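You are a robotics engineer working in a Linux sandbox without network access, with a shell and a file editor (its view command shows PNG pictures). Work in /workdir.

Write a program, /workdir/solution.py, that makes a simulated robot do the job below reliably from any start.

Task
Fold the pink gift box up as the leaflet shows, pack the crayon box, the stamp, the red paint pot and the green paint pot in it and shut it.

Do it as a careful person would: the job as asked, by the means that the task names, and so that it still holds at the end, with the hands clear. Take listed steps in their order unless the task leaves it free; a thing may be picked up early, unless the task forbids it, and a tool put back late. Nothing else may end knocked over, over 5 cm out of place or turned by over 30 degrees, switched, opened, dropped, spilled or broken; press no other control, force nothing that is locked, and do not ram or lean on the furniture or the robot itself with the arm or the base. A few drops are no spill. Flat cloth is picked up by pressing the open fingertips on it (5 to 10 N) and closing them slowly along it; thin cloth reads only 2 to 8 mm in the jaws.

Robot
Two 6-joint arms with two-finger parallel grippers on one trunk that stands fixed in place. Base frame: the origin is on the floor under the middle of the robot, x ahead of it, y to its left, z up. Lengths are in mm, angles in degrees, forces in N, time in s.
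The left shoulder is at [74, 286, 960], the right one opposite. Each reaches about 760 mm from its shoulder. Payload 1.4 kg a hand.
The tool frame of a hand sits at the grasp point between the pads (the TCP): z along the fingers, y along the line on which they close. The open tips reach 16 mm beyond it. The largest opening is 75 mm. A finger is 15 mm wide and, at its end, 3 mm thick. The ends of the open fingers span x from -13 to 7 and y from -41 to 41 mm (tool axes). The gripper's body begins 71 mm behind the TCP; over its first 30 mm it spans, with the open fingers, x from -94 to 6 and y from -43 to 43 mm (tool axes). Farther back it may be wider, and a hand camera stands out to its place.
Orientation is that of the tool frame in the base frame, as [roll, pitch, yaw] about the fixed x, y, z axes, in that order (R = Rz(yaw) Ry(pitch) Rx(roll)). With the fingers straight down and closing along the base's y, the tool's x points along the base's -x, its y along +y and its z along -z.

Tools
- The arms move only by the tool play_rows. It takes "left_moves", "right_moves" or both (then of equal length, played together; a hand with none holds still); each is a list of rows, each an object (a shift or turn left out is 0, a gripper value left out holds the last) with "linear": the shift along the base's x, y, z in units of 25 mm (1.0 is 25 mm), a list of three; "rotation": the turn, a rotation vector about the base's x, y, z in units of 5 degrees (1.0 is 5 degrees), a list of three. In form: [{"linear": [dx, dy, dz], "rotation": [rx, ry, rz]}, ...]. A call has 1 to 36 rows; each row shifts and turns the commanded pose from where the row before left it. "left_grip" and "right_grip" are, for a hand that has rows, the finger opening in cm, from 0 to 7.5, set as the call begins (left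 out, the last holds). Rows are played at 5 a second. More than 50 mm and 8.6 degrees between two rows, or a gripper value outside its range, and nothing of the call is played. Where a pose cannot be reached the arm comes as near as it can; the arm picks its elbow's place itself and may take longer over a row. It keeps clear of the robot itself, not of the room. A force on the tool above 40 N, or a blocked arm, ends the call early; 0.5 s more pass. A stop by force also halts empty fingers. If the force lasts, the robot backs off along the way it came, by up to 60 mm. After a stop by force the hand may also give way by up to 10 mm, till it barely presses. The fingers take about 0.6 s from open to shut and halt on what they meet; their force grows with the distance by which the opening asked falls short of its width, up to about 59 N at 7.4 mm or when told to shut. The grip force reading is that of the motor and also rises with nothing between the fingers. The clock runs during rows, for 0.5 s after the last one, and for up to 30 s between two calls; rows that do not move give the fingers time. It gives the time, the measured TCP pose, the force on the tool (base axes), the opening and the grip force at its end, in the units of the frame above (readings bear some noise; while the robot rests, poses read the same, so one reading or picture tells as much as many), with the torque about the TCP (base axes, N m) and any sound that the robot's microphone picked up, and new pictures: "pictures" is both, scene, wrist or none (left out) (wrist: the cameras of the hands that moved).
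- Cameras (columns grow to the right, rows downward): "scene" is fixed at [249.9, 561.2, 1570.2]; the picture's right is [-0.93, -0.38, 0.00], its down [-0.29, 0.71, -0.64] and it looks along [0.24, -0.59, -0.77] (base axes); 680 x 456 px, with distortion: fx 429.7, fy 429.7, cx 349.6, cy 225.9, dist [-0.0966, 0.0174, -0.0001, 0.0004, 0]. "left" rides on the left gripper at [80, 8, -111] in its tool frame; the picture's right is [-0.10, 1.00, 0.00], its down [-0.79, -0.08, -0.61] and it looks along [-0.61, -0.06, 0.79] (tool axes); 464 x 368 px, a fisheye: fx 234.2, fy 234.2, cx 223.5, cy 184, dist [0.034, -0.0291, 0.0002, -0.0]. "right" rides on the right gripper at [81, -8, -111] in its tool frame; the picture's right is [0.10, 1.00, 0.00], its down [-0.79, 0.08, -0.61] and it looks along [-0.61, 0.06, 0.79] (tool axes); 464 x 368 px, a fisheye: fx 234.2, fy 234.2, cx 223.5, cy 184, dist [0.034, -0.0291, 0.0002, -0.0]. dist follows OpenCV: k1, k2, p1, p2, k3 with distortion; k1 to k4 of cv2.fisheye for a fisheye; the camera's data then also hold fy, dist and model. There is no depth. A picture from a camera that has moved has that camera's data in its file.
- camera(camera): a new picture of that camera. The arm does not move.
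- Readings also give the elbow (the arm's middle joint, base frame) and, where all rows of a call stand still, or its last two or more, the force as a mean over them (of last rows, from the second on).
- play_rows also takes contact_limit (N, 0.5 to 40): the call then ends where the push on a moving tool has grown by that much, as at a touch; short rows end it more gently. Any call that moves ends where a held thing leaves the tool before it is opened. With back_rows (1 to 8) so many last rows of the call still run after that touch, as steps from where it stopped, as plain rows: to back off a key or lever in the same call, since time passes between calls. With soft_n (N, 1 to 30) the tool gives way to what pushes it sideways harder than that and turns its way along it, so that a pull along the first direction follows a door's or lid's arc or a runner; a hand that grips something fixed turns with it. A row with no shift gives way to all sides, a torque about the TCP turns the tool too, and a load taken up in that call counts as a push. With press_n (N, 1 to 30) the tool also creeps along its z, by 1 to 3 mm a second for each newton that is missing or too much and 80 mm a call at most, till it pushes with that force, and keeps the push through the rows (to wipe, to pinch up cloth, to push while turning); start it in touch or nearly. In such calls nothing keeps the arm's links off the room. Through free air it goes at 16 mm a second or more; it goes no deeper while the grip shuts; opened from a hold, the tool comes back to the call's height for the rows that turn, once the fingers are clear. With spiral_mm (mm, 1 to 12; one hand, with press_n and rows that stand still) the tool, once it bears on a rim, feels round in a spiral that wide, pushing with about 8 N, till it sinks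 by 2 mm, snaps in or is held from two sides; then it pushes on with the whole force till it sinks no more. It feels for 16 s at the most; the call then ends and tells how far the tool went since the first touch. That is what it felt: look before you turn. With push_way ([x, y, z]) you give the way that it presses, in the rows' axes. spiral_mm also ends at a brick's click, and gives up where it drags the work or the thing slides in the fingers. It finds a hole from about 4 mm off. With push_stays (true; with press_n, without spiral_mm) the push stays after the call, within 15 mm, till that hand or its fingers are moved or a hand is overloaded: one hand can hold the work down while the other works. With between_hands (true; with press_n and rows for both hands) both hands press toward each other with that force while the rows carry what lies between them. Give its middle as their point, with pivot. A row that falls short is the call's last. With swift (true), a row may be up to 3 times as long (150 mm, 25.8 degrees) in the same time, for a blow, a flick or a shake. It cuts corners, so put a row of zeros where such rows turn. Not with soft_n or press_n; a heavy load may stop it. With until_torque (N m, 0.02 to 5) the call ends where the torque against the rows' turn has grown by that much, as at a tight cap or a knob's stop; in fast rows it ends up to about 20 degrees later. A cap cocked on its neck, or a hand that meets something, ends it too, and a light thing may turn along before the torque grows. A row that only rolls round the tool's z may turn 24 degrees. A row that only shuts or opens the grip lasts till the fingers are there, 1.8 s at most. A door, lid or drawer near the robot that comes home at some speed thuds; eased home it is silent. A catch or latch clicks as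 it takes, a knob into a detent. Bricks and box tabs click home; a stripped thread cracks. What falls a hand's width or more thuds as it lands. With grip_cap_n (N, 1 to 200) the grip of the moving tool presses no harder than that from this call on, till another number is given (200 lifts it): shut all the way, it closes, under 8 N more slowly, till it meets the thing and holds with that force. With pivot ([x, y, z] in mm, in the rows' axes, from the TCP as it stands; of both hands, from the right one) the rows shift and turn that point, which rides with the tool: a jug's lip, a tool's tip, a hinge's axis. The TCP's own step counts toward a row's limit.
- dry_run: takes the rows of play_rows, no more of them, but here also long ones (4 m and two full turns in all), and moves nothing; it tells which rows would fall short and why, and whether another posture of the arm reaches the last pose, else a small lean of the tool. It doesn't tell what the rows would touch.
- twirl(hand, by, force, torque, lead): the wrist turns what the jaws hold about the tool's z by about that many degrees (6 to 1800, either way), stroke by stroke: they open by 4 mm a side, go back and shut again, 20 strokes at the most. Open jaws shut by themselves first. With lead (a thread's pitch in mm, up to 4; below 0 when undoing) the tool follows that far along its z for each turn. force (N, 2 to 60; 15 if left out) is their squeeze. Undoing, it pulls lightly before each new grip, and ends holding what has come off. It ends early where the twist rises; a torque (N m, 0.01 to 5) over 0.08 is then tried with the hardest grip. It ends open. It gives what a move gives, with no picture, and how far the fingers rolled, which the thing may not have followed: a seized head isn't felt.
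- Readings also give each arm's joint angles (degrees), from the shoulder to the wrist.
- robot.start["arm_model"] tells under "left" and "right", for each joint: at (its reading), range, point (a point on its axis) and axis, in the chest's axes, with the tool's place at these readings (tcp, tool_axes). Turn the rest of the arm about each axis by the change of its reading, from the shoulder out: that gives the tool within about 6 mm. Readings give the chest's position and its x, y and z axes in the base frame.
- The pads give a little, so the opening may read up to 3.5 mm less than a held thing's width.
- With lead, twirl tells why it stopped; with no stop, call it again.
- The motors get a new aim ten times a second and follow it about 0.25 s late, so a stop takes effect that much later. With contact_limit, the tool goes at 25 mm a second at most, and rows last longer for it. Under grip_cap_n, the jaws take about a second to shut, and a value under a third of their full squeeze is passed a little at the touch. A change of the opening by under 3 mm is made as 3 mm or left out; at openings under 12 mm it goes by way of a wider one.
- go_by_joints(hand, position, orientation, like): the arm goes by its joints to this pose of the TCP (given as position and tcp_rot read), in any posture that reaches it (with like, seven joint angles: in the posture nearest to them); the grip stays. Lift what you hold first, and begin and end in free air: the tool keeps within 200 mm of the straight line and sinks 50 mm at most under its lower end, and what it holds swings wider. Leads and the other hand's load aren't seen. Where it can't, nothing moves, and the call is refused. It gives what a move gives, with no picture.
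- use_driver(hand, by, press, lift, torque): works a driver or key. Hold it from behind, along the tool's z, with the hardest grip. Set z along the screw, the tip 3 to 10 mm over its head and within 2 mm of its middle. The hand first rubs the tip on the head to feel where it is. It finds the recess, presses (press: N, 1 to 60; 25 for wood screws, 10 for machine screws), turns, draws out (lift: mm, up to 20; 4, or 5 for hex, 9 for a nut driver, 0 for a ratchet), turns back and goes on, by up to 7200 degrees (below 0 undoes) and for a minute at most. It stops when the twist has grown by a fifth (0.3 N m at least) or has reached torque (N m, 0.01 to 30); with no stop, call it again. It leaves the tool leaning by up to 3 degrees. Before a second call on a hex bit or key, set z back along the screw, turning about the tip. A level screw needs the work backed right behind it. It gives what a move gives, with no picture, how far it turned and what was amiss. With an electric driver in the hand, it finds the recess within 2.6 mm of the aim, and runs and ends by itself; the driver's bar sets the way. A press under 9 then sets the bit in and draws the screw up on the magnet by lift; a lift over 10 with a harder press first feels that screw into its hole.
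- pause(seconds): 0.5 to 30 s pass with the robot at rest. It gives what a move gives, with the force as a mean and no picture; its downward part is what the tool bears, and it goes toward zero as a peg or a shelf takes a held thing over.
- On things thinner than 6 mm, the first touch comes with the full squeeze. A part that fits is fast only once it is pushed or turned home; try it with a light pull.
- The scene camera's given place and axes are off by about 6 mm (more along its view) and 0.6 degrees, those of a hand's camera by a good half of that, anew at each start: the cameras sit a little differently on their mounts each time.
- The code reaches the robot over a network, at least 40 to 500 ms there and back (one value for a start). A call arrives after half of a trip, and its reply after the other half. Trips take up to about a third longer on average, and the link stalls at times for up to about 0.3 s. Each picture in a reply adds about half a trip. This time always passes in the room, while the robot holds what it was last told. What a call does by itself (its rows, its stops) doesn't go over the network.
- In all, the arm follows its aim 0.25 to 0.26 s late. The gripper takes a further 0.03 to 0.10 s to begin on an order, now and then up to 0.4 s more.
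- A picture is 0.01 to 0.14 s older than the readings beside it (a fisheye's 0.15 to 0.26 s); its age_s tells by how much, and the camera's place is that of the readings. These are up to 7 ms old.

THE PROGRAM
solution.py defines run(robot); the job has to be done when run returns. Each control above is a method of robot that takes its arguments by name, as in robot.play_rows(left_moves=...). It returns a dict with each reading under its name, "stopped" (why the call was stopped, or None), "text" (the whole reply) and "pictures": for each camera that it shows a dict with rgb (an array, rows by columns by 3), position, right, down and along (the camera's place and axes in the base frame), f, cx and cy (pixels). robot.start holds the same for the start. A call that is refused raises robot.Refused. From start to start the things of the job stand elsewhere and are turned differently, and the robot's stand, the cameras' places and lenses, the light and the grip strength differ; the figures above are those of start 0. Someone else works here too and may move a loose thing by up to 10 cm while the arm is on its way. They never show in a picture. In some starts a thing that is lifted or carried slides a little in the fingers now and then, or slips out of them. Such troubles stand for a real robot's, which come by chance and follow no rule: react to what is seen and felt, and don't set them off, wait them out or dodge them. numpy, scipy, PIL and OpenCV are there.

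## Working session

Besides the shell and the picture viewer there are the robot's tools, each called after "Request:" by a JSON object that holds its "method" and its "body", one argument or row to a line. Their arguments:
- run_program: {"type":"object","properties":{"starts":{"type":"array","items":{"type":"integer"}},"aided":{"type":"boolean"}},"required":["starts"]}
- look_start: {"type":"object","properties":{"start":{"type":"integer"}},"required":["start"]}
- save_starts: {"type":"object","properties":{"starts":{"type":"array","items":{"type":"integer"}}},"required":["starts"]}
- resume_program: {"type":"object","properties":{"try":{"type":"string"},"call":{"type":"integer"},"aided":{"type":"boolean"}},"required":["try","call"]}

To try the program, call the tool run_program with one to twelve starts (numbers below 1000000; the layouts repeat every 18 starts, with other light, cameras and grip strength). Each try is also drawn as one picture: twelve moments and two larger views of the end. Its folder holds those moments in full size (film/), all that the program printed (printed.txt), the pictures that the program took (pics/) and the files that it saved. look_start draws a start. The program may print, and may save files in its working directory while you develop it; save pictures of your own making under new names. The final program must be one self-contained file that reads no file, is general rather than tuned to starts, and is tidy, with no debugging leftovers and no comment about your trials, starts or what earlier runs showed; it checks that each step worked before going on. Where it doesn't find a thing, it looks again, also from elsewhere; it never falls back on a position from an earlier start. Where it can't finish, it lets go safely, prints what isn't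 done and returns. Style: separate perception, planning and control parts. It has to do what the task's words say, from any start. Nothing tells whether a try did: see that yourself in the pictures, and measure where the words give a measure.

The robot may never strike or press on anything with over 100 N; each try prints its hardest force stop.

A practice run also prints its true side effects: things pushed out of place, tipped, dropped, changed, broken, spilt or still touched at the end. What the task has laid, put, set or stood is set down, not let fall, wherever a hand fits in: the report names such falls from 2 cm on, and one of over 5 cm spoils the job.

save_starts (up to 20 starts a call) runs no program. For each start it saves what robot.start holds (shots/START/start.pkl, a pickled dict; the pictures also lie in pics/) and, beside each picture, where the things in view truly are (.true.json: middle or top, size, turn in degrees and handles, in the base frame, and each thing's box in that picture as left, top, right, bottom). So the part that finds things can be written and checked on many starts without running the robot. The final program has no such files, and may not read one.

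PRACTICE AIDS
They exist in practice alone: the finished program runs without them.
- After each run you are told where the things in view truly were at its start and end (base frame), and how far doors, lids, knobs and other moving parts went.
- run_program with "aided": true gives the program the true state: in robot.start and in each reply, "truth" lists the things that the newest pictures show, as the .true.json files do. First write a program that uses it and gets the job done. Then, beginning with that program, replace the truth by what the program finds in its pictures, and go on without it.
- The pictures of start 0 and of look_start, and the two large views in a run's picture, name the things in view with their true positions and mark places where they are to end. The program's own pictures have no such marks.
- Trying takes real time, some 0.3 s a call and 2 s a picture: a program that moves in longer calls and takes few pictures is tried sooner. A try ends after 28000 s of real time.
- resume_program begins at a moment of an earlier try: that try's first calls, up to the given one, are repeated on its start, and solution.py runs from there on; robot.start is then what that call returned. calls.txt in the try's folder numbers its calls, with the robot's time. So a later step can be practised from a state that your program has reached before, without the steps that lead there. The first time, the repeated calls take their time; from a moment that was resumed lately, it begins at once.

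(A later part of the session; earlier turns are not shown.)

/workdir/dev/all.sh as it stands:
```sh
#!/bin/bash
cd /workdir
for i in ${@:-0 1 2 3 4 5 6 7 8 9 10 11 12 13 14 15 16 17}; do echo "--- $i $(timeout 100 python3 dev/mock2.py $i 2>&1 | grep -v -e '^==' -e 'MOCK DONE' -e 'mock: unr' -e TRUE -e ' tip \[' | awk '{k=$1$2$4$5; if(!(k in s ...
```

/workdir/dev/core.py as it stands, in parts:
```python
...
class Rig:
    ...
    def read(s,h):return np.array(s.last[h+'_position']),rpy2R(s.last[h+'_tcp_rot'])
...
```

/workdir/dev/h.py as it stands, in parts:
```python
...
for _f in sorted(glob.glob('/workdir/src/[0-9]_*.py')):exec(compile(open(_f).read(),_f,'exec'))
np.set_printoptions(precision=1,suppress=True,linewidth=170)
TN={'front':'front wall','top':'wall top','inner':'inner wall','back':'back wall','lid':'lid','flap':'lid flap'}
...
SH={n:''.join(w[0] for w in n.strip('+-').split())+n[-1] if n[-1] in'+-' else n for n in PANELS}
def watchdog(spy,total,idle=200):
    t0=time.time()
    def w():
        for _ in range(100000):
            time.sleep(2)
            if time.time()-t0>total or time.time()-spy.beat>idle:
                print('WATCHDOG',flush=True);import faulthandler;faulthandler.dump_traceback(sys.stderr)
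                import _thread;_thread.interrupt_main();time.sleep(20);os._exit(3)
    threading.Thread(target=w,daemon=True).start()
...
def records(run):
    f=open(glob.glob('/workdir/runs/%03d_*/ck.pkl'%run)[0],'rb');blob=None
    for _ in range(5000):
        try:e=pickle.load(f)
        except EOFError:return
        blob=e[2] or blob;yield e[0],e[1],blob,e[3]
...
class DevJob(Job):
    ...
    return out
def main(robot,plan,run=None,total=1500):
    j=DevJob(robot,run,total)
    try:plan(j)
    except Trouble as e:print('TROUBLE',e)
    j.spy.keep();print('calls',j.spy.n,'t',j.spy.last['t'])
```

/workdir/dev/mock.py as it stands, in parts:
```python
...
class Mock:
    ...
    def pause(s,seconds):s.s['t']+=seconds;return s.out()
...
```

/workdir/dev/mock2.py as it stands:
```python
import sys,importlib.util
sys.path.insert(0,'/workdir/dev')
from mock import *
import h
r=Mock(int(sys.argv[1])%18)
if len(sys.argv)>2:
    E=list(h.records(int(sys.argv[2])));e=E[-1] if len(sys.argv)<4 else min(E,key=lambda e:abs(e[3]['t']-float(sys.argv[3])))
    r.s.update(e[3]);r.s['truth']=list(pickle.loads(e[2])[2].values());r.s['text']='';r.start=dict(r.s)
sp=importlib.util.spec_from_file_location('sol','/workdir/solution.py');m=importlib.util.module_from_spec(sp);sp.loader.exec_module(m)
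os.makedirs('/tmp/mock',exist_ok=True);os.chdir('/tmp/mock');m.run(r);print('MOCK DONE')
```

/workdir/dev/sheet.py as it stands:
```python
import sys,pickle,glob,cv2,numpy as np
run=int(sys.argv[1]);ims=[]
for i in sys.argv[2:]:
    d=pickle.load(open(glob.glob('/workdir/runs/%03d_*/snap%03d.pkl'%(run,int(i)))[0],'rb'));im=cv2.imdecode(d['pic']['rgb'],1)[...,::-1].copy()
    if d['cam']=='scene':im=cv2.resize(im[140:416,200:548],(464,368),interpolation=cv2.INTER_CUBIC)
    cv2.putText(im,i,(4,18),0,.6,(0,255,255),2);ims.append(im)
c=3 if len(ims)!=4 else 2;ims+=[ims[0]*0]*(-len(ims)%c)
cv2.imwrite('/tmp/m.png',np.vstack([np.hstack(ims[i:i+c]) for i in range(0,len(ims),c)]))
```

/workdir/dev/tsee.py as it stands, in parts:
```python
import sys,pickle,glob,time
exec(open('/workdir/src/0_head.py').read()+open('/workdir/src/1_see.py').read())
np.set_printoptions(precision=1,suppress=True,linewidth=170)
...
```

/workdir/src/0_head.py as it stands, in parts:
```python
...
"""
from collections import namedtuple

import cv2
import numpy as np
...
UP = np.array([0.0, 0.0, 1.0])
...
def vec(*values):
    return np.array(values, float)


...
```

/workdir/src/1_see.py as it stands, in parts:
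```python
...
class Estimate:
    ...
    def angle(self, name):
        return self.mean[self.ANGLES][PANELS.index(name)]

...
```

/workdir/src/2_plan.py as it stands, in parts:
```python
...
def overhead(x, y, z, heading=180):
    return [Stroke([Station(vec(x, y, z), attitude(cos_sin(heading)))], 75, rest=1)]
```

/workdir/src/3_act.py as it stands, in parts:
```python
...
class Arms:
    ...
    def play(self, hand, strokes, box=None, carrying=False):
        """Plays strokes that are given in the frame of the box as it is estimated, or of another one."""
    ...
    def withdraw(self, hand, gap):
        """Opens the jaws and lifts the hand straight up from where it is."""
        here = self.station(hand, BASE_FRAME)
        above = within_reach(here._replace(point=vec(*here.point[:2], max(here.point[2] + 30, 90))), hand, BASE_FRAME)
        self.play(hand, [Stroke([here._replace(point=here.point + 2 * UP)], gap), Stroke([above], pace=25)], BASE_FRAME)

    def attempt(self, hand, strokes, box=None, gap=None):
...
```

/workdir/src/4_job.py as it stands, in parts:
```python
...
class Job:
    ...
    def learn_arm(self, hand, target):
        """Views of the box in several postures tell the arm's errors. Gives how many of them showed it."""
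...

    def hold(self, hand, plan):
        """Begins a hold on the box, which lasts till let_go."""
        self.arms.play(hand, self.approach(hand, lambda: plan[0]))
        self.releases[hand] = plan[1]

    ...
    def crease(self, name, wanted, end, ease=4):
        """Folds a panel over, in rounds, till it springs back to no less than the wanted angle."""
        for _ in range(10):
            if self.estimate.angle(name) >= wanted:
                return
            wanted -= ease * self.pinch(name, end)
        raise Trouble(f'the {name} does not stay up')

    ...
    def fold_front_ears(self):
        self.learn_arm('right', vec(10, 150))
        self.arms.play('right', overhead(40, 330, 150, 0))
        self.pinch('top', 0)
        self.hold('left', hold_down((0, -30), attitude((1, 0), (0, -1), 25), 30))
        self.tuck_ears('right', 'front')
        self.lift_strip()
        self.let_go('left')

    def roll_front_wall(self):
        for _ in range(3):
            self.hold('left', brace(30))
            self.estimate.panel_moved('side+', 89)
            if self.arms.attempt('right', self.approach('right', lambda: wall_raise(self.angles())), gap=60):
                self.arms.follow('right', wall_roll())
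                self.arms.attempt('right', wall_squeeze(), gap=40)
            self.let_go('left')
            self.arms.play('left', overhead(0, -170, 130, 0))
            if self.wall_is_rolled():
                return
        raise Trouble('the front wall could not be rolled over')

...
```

```bash
cd /workdir/runs/070_start0; ls -l --time-style=full-iso | awk '{print $7,$9}' | sort | cut -c1-8,19- | tr '\n' ' '; echo; ls pics | wc -l; head -20 calls.txt; cd ..; for r in 062 065 051 042; do ls -l --time-style=full-iso ${r}_*/ | awk '{print $7,$9}' | sort | cut -c1-8,19- | sed -n '2p;$p' | tr '\n' ' '; echo; done
```

```text
  00:00:00 calls.txt 00:00:00 film.png 01:50:16 solution.py 01:50:22 snap000.pkl 01:50:25 snap001.pkl 01:50:33 snap002.pkl 01:50:42 snap003.pkl 01:50:51 snap004.pkl 01:50:58 snap005.pkl 01:51:05 snap006.pkl 01:51:30 snap007.pkl 01:52:00 snap008.pkl 01:52:34 snap009.pkl 01:53:17 snap010.pkl 01:53:49 snap011.pkl 01:53:52 snap012.pkl 01:54:19 snap013.pkl 01:54:30 snap014.pkl 01:54:57 snap015.pkl 01:55:24 snap016.pkl 01:55:59 snap017.pkl 01:56:08 snap018.pkl 01:56:42 snap019.pkl 01:56:45 snap020.pkl 01:57:05 snap021.pkl 01:57:24 snap022.pkl 01:57:50 snap023.pkl 01:58:15 snap024.pkl 01:58:40 snap025.pkl 01:59:16 snap026.pkl 01:59:53 snap027.pkl 02:00:00 snap028.pkl 02:00:15 snap029.pkl 02:00:37 snap030.pkl 02:01:18 snap031.pkl 02:01:25 snap032.pkl 02:01:51 snap033.pkl 02:02:16 snap034.pkl 02:02:23 snap035.pkl 02:02:44 pics 02:02:44 snap036.pkl 02:02:54 ck.pkl 02:02:54 printed.txt 02:03:10 film 
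80
1 1.8 s play_rows
2 1.8 s camera
3 2.9 s camera
4 5.5 s play_rows
5 5.6 s camera
6 8.9 s play_rows
7 9.0 s camera
8 12.4 s play_rows
9 12.4 s camera
10 15.8 s play_rows
11 15.8 s camera
12 19.2 s play_rows
13 19.2 s camera
14 20.4 s play_rows
15 22.6 s play_rows
16 23.9 s play_rows
17 26.4 s play_rows
18 27.7 s play_rows
19 29.1 s play_rows
20 29.1 s camera
00:00:00 calls.txt 00:21:29 film 
00:00:00 calls.txt 00:59:35 film 
00:00:00 calls.txt 23:07:34 film 
00:00:00 calls.txt 22:00:10 film 
```

```bash
cd /workdir; cp solution.py dev/exp_070.py; cat > solution.py <<'E'
import time
def run(robot):
    print('begin',time.strftime('%H:%M:%S'))
    robot.pause(seconds=5)
    print('end',time.strftime('%H:%M:%S'))
E
nproc; ps aux --sort=-%cpu | head -5 | cut -c1-200
```

```text
2
USER       PID %CPU %MEM    VSZ   RSS TTY      STAT START   TIME COMMAND
root      8792  0.2  0.0      0     0 ?        I    01:49   0:02 [kdamond.0]
root         1  0.1  0.3  65928 13740 ?        S<Ll Dec28   2:34 /process_api --firecracker-init --addr 0.0.0.0:2024 --max-ws-buffer-size 32768 --block-local-connections --log-vsock-port 5002 --contro
root      7802  0.0  0.0      0     0 ?        I    01:31   0:00 [kworker/1:0-virtio_vsock]
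```

Request:
{"method": "run_program", "body": {
  "starts": [0,11],
  "aided": true
}}

```text
start 0: the program ran to its end; ended at 6 s after 1 calls; force stops 0; side effects: none; picture: runs/071_start0/film.png
truly, at the start (base frame, mm): pink gift box middle [468.0, 160.0, 741.0], turned 159.0 degrees; crayon box middle [592.0, -303.0, 757.0], turned -87.0 degrees; pink gift box inside top [468.0, 158.0, 743.0], turned 159.0 degrees; stamp middle [427.0, -302.0, 758.0], turned -96.0 degrees; red paint pot middle [510.0, -264.0, 763.0], turned -110.0 degrees; green paint pot middle [510.0, -340.0, 763.0], turned -70.0 degrees; pink gift box right lid wing middle [305.0, 13.0, 741.0], turned to 0.0 degrees (shut 90.0, open 0.0); pink gift box right back ear middle [331.0, 107.0, 741.0], turned to 0.0 degrees (shut 90.0, open 0.0); pink gift box lid middle [398.0, -21.0, 741.0], turned to 0.0 degrees (shut 90.0, open 0.0); pink gift box back wall middle [432.0, 67.0, 741.0], turned to -0.0 degrees (shut 90.0, open 0.0); pink gift box lid flap middle [366.0, -104.0, 741.0], turned to 0.0 degrees (shut 90.0, open 0.0); pink gift box right side middle [367.0, 199.0, 741.0], turned to 0.0 degrees (shut 90.0, open 0.0); pink gift box left lid wing middle [490.0, -59.0, 741.0], turned to 0.0 degrees (shut 90.0, open 0.0); pink gift box left back ear middle [534.0, 28.0, 741.0], turned to 0.0 degrees (shut 90.0, open 0.0); pink gift box right front ear middle [404.0, 294.0, 741.0], turned to -0.0 degrees (shut 90.0, open 0.0); pink gift box left side middle [570.0, 120.0, 741.0], turned to 0.0 degrees (shut 90.0, open 0.0)
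truly, at the end (base frame, mm): pink gift box middle [468.0, 160.0, 741.0], turned 159.0 degrees; crayon box middle [592.0, -303.0, 757.0], turned -87.0 degrees; pink gift box inside top [468.0, 158.0, 743.0], turned 159.0 degrees; stamp middle [427.0, -302.0, 758.0], turned -96.0 degrees; red paint pot middle [510.0, -264.0, 763.0], turned -110.0 degrees; green paint pot middle [510.0, -340.0, 763.0], turned -70.0 degrees; pink gift box right lid wing middle [305.0, 13.0, 741.0], turned to 0.0 degrees (shut 90.0, open 0.0); pink gift box right back ear middle [331.0, 107.0, 741.0], turned to 0.0 degrees (shut 90.0, open 0.0); pink gift box lid middle [398.0, -21.0, 741.0], turned to 0.0 degrees (shut 90.0, open 0.0); pink gift box back wall middle [432.0, 67.0, 741.0], turned to -0.0 degrees (shut 90.0, open 0.0); pink gift box lid flap middle [366.0, -104.0, 741.0], turned to 0.0 degrees (shut 90.0, open 0.0); pink gift box right side middle [367.0, 199.0, 741.0], turned to 0.0 degrees (shut 90.0, open 0.0); pink gift box left lid wing middle [490.0, -59.0, 741.0], turned to 0.0 degrees (shut 90.0, open 0.0); pink gift box left back ear middle [534.0, 28.0, 741.0], turned to 0.0 degrees (shut 90.0, open 0.0); pink gift box right front ear middle [404.0, 294.0, 741.0], turned to -0.0 degrees (shut 90.0, open 0.0); pink gift box left side middle [570.0, 120.0, 741.0], turned to 0.0 degrees (shut 90.0, open 0.0)
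truly, parts that move: pink gift box right lid wing turns from 90 (shut) to 0 (open) degrees: 0 at the start, 0 to 0 on the way, 0 at the end; pink gift box right back ear turns from 90 (shut) to 0 (open) degrees: 0 at the start, 0 to 0 on the way, 0 at the end; pink gift box lid turns from 90 (shut) to 0 (open) degrees: 0 at the start, 0 to 0 on the way, 0 at the end; pink gift box back wall turns from 90 (shut) to 0 (open) degrees: -0 at the start, -0 to -0 on the way, -0 at the end; pink gift box lid flap turns from 90 (shut) to 0 (open) degrees: 0 at the start, 0 to 0 on the way, 0 at the end; pink gift box right side turns from 90 (shut) to 0 (open) degrees: 0 at the start, 0 to 0 on the way, 0 at the end; pink gift box left lid wing turns from 90 (shut) to 0 (open) degrees: 0 at the start, 0 to 0 on the way, 0 at the end; pink gift box left back ear turns from 90 (shut) to 0 (open) degrees: 0 at the start, 0 to 0 on the way, 0 at the end
begin 02:04:38
end 02:04:44

start 11: the program ran to its end; ended at 6 s after 1 calls; force stops 0; side effects: none; picture: runs/071_start11/film.png
truly, at the start (base frame, mm): pink gift box middle [401.0, 124.0, 741.0], turned -179.0 degrees; crayon box middle [475.0, -313.0, 757.0], turned -88.0 degrees; pink gift box inside top [402.0, 122.0, 743.0], turned -179.0 degrees; stamp middle [310.0, -309.0, 758.0], turned -97.0 degrees; red paint pot middle [394.0, -273.0, 763.0], turned -111.0 degrees; green paint pot middle [392.0, -349.0, 763.0], turned -71.0 degrees; pink gift box right back ear middle [295.0, 23.0, 741.0], turned to 0.0 degrees (shut 90.0, open 0.0); pink gift box right side middle [292.0, 122.0, 741.0], turned to 0.0 degrees (shut 90.0, open 0.0); goods board middle [390.0, -311.0, 744.0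], turned -91.0 degrees; pink gift box right lid wing middle [307.0, -74.0, 741.0], turned to 0.0 degrees (shut 90.0, open 0.0); pink gift box back wall middle [404.0, 25.0, 741.0], turned to -0.0 degrees (shut 90.0, open 0.0); pink gift box lid flap middle [408.0, -158.0, 741.0], turned to 0.0 degrees (shut 90.0, open 0.0); pink gift box lid middle [406.0, -69.0, 741.0], turned to 0.0 degrees (shut 90.0, open 0.0); pink gift box right front ear middle [290.0, 223.0, 741.0], turned to -0.0 degrees (shut 90.0, open 0.0); pink gift box front wall middle [399.0, 223.0, 741.0], turned to -0.0 degrees (shut 90.0, open 0.0); pink gift box wall top middle [398.0, 249.0, 741.0], turned to -0.0 degrees (shut 90.0, open 0.0)
truly, at the end (base frame, mm): pink gift box middle [401.0, 124.0, 741.0], turned -179.0 degrees; crayon box middle [475.0, -313.0, 757.0], turned -88.0 degrees; pink gift box inside top [402.0, 122.0, 743.0], turned -179.0 degrees; stamp middle [310.0, -309.0, 758.0], turned -97.0 degrees; red paint pot middle [394.0, -273.0, 763.0], turned -111.0 degrees; green paint pot middle [392.0, -349.0, 763.0], turned -71.0 degrees; pink gift box right back ear middle [295.0, 23.0, 741.0], turned to 0.0 degrees (shut 90.0, open 0.0); pink gift box right side middle [292.0, 122.0, 741.0], turned to 0.0 degrees (shut 90.0, open 0.0); goods board middle [390.0, -311.0, 744.0], turned -91.0 degrees; pink gift box right lid wing middle [307.0, -74.0, 741.0], turned to 0.0 degrees (shut 90.0, open 0.0); pink gift box back wall middle [404.0, 25.0, 741.0], turned to -0.0 degrees (shut 90.0, open 0.0); pink gift box lid flap middle [408.0, -158.0, 741.0], turned to 0.0 degrees (shut 90.0, open 0.0); pink gift box lid middle [406.0, -69.0, 741.0], turned to 0.0 degrees (shut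 90.0, open 0.0); pink gift box right front ear middle [290.0, 223.0, 741.0], turned to -0.0 degrees (shut 90.0, open 0.0); pink gift box front wall middle [399.0, 223.0, 741.0], turned to -0.0 degrees (shut 90.0, open 0.0); pink gift box wall top middle [398.0, 249.0, 741.0], turned to -0.0 degrees (shut 90.0, open 0.0)
truly, parts that move: pink gift box right back ear turns from 90 (shut) to 0 (open) degrees: 0 at the start, 0 to 0 on the way, 0 at the end; pink gift box right side turns from 90 (shut) to 0 (open) degrees: 0 at the start, 0 to 0 on the way, 0 at the end; pink gift box right lid wing turns from 90 (shut) to 0 (open) degrees: 0 at the start, 0 to 0 on the way, 0 at the end; pink gift box back wall turns from 90 (shut) to 0 (open) degrees: -0 at the start, -0 to -0 on the way, -0 at the end; pink gift box lid flap turns from 90 (shut) to 0 (open) degrees: 0 at the start, 0 to 0 on the way, 0 at the end; pink gift box lid turns from 90 (shut) to 0 (open) degrees: 0 at the start, 0 to 0 on the way, 0 at the end; pink gift box right front ear turns from 90 (shut) to 0 (open) degrees: -0 at the start, -0 to -0 on the way, -0 at the end; pink gift box front wall turns from 90 (shut) to 0 (open) degrees: -0 at the start, -0 to -0 on the way, -0 at the end
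begin 02:04:37
end 02:04:44
```

Request:
{"method": "run_program", "body": {
  "starts": [17],
  "aided": true
}}

```text
start 17: the program ran to its end; ended at 6 s after 1 calls; force stops 0; side effects: none; picture: runs/072_start17/film.png
truly, at the start (base frame, mm): pink gift box middle [356.0, 318.0, 741.0], turned 180.0 degrees; crayon box middle [461.0, -144.0, 757.0], turned -88.0 degrees; pink gift box inside top [356.0, 317.0, 743.0], turned 180.0 degrees; stamp middle [296.0, -142.0, 758.0], turned -97.0 degrees; red paint pot middle [379.0, -105.0, 763.0], turned -111.0 degrees; green paint pot middle [378.0, -181.0, 763.0], turned -71.0 degrees; pink gift box back wall middle [356.0, 219.0, 741.0], turned to -0.0 degrees (shut 90.0, open 0.0); pink gift box lid middle [356.0, 125.0, 741.0], turned to 0.0 degrees (shut 90.0, open 0.0); goods board middle [376.0, -143.0, 744.0], turned -91.0 degrees; pink gift box right back ear middle [247.0, 220.0, 741.0], turned to 0.0 degrees (shut 90.0, open 0.0); pink gift box right lid wing middle [257.0, 122.0, 741.0], turned to 0.0 degrees (shut 90.0, open 0.0); pink gift box lid flap middle [356.0, 36.0, 741.0], turned to 0.0 degrees (shut 90.0, open 0.0); pink gift box left back ear middle [465.0, 220.0, 741.0], turned to 0.0 degrees (shut 90.0, open 0.0); pink gift box left lid wing middle [455.0, 122.0, 741.0], turned to 0.0 degrees (shut 90.0, open 0.0); pink gift box right side middle [247.0, 318.0, 741.0], turned to 0.0 degrees (shut 90.0, open 0.0); pink gift box left side middle [466.0, 318.0, 741.0], turned to 0.0 degrees (shut 90.0, open 0.0)
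truly, at the end (base frame, mm): pink gift box middle [356.0, 318.0, 741.0], turned 180.0 degrees; crayon box middle [461.0, -144.0, 757.0], turned -88.0 degrees; pink gift box inside top [356.0, 317.0, 743.0], turned 180.0 degrees; stamp middle [296.0, -142.0, 758.0], turned -97.0 degrees; red paint pot middle [379.0, -105.0, 763.0], turned -111.0 degrees; green paint pot middle [378.0, -181.0, 763.0], turned -71.0 degrees; pink gift box back wall middle [356.0, 219.0, 741.0], turned to -0.0 degrees (shut 90.0, open 0.0); pink gift box lid middle [356.0, 125.0, 741.0], turned to 0.0 degrees (shut 90.0, open 0.0); goods board middle [376.0, -143.0, 744.0], turned -91.0 degrees; pink gift box right back ear middle [247.0, 220.0, 741.0], turned to 0.0 degrees (shut 90.0, open 0.0); pink gift box right lid wing middle [257.0, 122.0, 741.0], turned to 0.0 degrees (shut 90.0, open 0.0); pink gift box lid flap middle [356.0, 36.0, 741.0], turned to 0.0 degrees (shut 90.0, open 0.0); pink gift box left back ear middle [465.0, 220.0, 741.0], turned to 0.0 degrees (shut 90.0, open 0.0); pink gift box left lid wing middle [455.0, 122.0, 741.0], turned to 0.0 degrees (shut 90.0, open 0.0); pink gift box right side middle [247.0, 318.0, 741.0], turned to 0.0 degrees (shut 90.0, open 0.0); pink gift box left side middle [466.0, 318.0, 741.0], turned to 0.0 degrees (shut 90.0, open 0.0)
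truly, parts that move: pink gift box back wall turns from 90 (shut) to 0 (open) degrees: -0 at the start, -0 to -0 on the way, -0 at the end; pink gift box lid turns from 90 (shut) to 0 (open) degrees: 0 at the start, 0 to 0 on the way, 0 at the end; pink gift box right back ear turns from 90 (shut) to 0 (open) degrees: 0 at the start, 0 to 0 on the way, 0 at the end; pink gift box right lid wing turns from 90 (shut) to 0 (open) degrees: 0 at the start, 0 to 0 on the way, 0 at the end; pink gift box lid flap turns from 90 (shut) to 0 (open) degrees: 0 at the start, 0 to 0 on the way, 0 at the end; pink gift box left back ear turns from 90 (shut) to 0 (open) degrees: 0 at the start, 0 to 0 on the way, 0 at the end; pink gift box left lid wing turns from 90 (shut) to 0 (open) degrees: 0 at the start, 0 to 0 on the way, 0 at the end; pink gift box right side turns from 90 (shut) to 0 (open) degrees: 0 at the start, 0 to 0 on the way, 0 at the end
begin 02:05:17
end 02:05:23
```

```bash
cd /workdir; cp dev/exp_070.py solution.py; python3 - <<'E'
p='src/4_job.py';s=open(p).read()
s=s.replace("""        self.learn_arm('right', vec(10, 150))
        self.arms.play('right', overhead(40, 330, 150, 0))
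""","""        self.park('left')
        self.learn_arm('right', vec(10, 150))
        self.park('right')
""")
s=s.replace("self.arms.play('left', overhead(0, -170, 130, 0))","self.park('left')")
s=s.replace("""    def hold(self""","""    def park(self, hand):
        self.arms.play(hand, overhead(0, -170, 130, 0) if hand == 'left' else overhead(40, 330, 150, 0))

    def hold(self""")
s=s.replace("for _ in range(10):\n            if self.estimate.angle(name) >= wanted","for _ in range(14):\n            if self.estimate.angle(name) >= wanted")
open(p,'w').write(s)
p='src/3_act.py';s=open(p).read()
s=s.replace("""        self.play(hand, [Stroke([here._replace(point=here.point + 2 * UP)], gap), Stroke([above], pace=25)], BASE_FRAME)
""","""        for stroke in Stroke([here._replace(point=here.point + 2 * UP)], gap), Stroke([above], pace=25):
            with suppress(Halted):
                self.play(hand, [stroke], BASE_FRAME)
""")
open(p,'w').write(s)
p='src/0_head.py';s=open(p).read()
s=s.replace("from collections import namedtuple\n","from collections import namedtuple\nfrom contextlib import suppress\n")
open(p,'w').write(s)
p='dev/h.py';s=open(p).read()
s=s.replace("np.set_printoptions(","""import builtins
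cv2.setNumThreads(1)
LOUD=[True]
def print(*a,**k):
    t=' '.join(map(str,a))
    if LOUD[0] or any(w in t for w in('TROUBLE','WATCHDOG','calls','!!')):builtins.print(*a,**k)
    if not LOUD[0]:
        with open('log.txt','a') as f:builtins.print(*a,file=f)
np.set_printoptions(""")
s=s.replace("def main(robot,plan,run=None,total=1500):\n","def main(robot,plan,run=None,total=1500,loud=True):\n    LOUD[0]=loud or type(robot).__name__=='Mock'\n")
s=s.replace("def watchdog(spy,total,idle=200)","def watchdog(spy,total,idle=400)")
s=s.replace("print('calls',j.spy.n,'t',j.spy.last['t'])","print('calls',j.spy.n,'t',j.spy.last['t'],'real %.0f cpu %.0f'%(time.time()-t0,time.process_time()))").replace("    j=DevJob(robot,run,total)\n","    j=DevJob(robot,run,total);t0=time.time()\n")
s=s.replace("f=open(glob.glob('/workdir/runs/%03d_*/ck.pkl'%run)[0],'rb')","f=open(glob.glob('/workdir/runs/%s*/ck.pkl'%(run if type(run)==str else '%03d_'%run))[0],'rb')")
open(p,'w').write(s)
p='solution.py';s=open(p).read()
s=s.replace("main(robot,plan,None,2400)","main(robot,plan,None,3600,False)")
open(p,'w').write(s)
E
sed -i 's/h.records(int(sys.argv\[2\]))/h.records(sys.argv[2])/' dev/mock2.py
sed -i "s/run=int(sys.argv\[1\])/run=sys.argv[1]/; s#runs/%03d_\*/snap#runs/%s*/snap#" dev/sheet.py
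dev/all.sh 0 3 9 10 14 17; env | grep -i thread
```

```text
--- 0 f0 35.55
calls 355 t 500.4999999999994 real 4 cpu 4
--- 3 f0 35.55
calls 351 t 485.69999999999936 real 4 cpu 4
--- 9    MARGIN left 1.4 [-50.2   0.    2.6] [ 26.7  72.   45.   86.6  81.7 -71.7]
f0 35.55
calls 349 t 484.4999999999993 real 4 cpu 4
--- 10 f0 35.55
calls 351 t 494.4999999999993 real 4 cpu 4
--- 14    MARGIN left 1.1 [-50.2   0.    2.6] [ 15.9  75.4  38.4  86.9  75.7 -56.7]
   MARGIN right -1.9 [  0.  -33.   69.6] [47.8 74.1 22.1 83.9 90.  47.8]
f0 35.55
calls 353 t 489.8999999999994 real 4 cpu 4
--- 17 f0 35.55
calls 351 t 494.29999999999933 real 4 cpu 4
```

```bash
cd /workdir; sed -i "s/getattr(j,s)()/getattr(j,s)();j.true(s)/" solution.py; tail -6 solution.py; dev/all.sh 0
```

```text
    j.spy.pause(seconds=20);j.true('later')
def plan(j):
    for s in ('find_box','fold_sides_and_wings','fold_front_ears','roll_front_wall','lock_front_wall','raise_back_wall','pack_goods'):
        print('==',s,'call',j.spy.n,'t',j.spy.last['t']);getattr(j,s)();j.true(s)
    print('== shut call',j.spy.n);shut(j)
def run(robot):main(robot,plan,None,3600,False)
--- 0 f0 35.55
calls 362 t 500.4999999999994 real 4 cpu 4
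```

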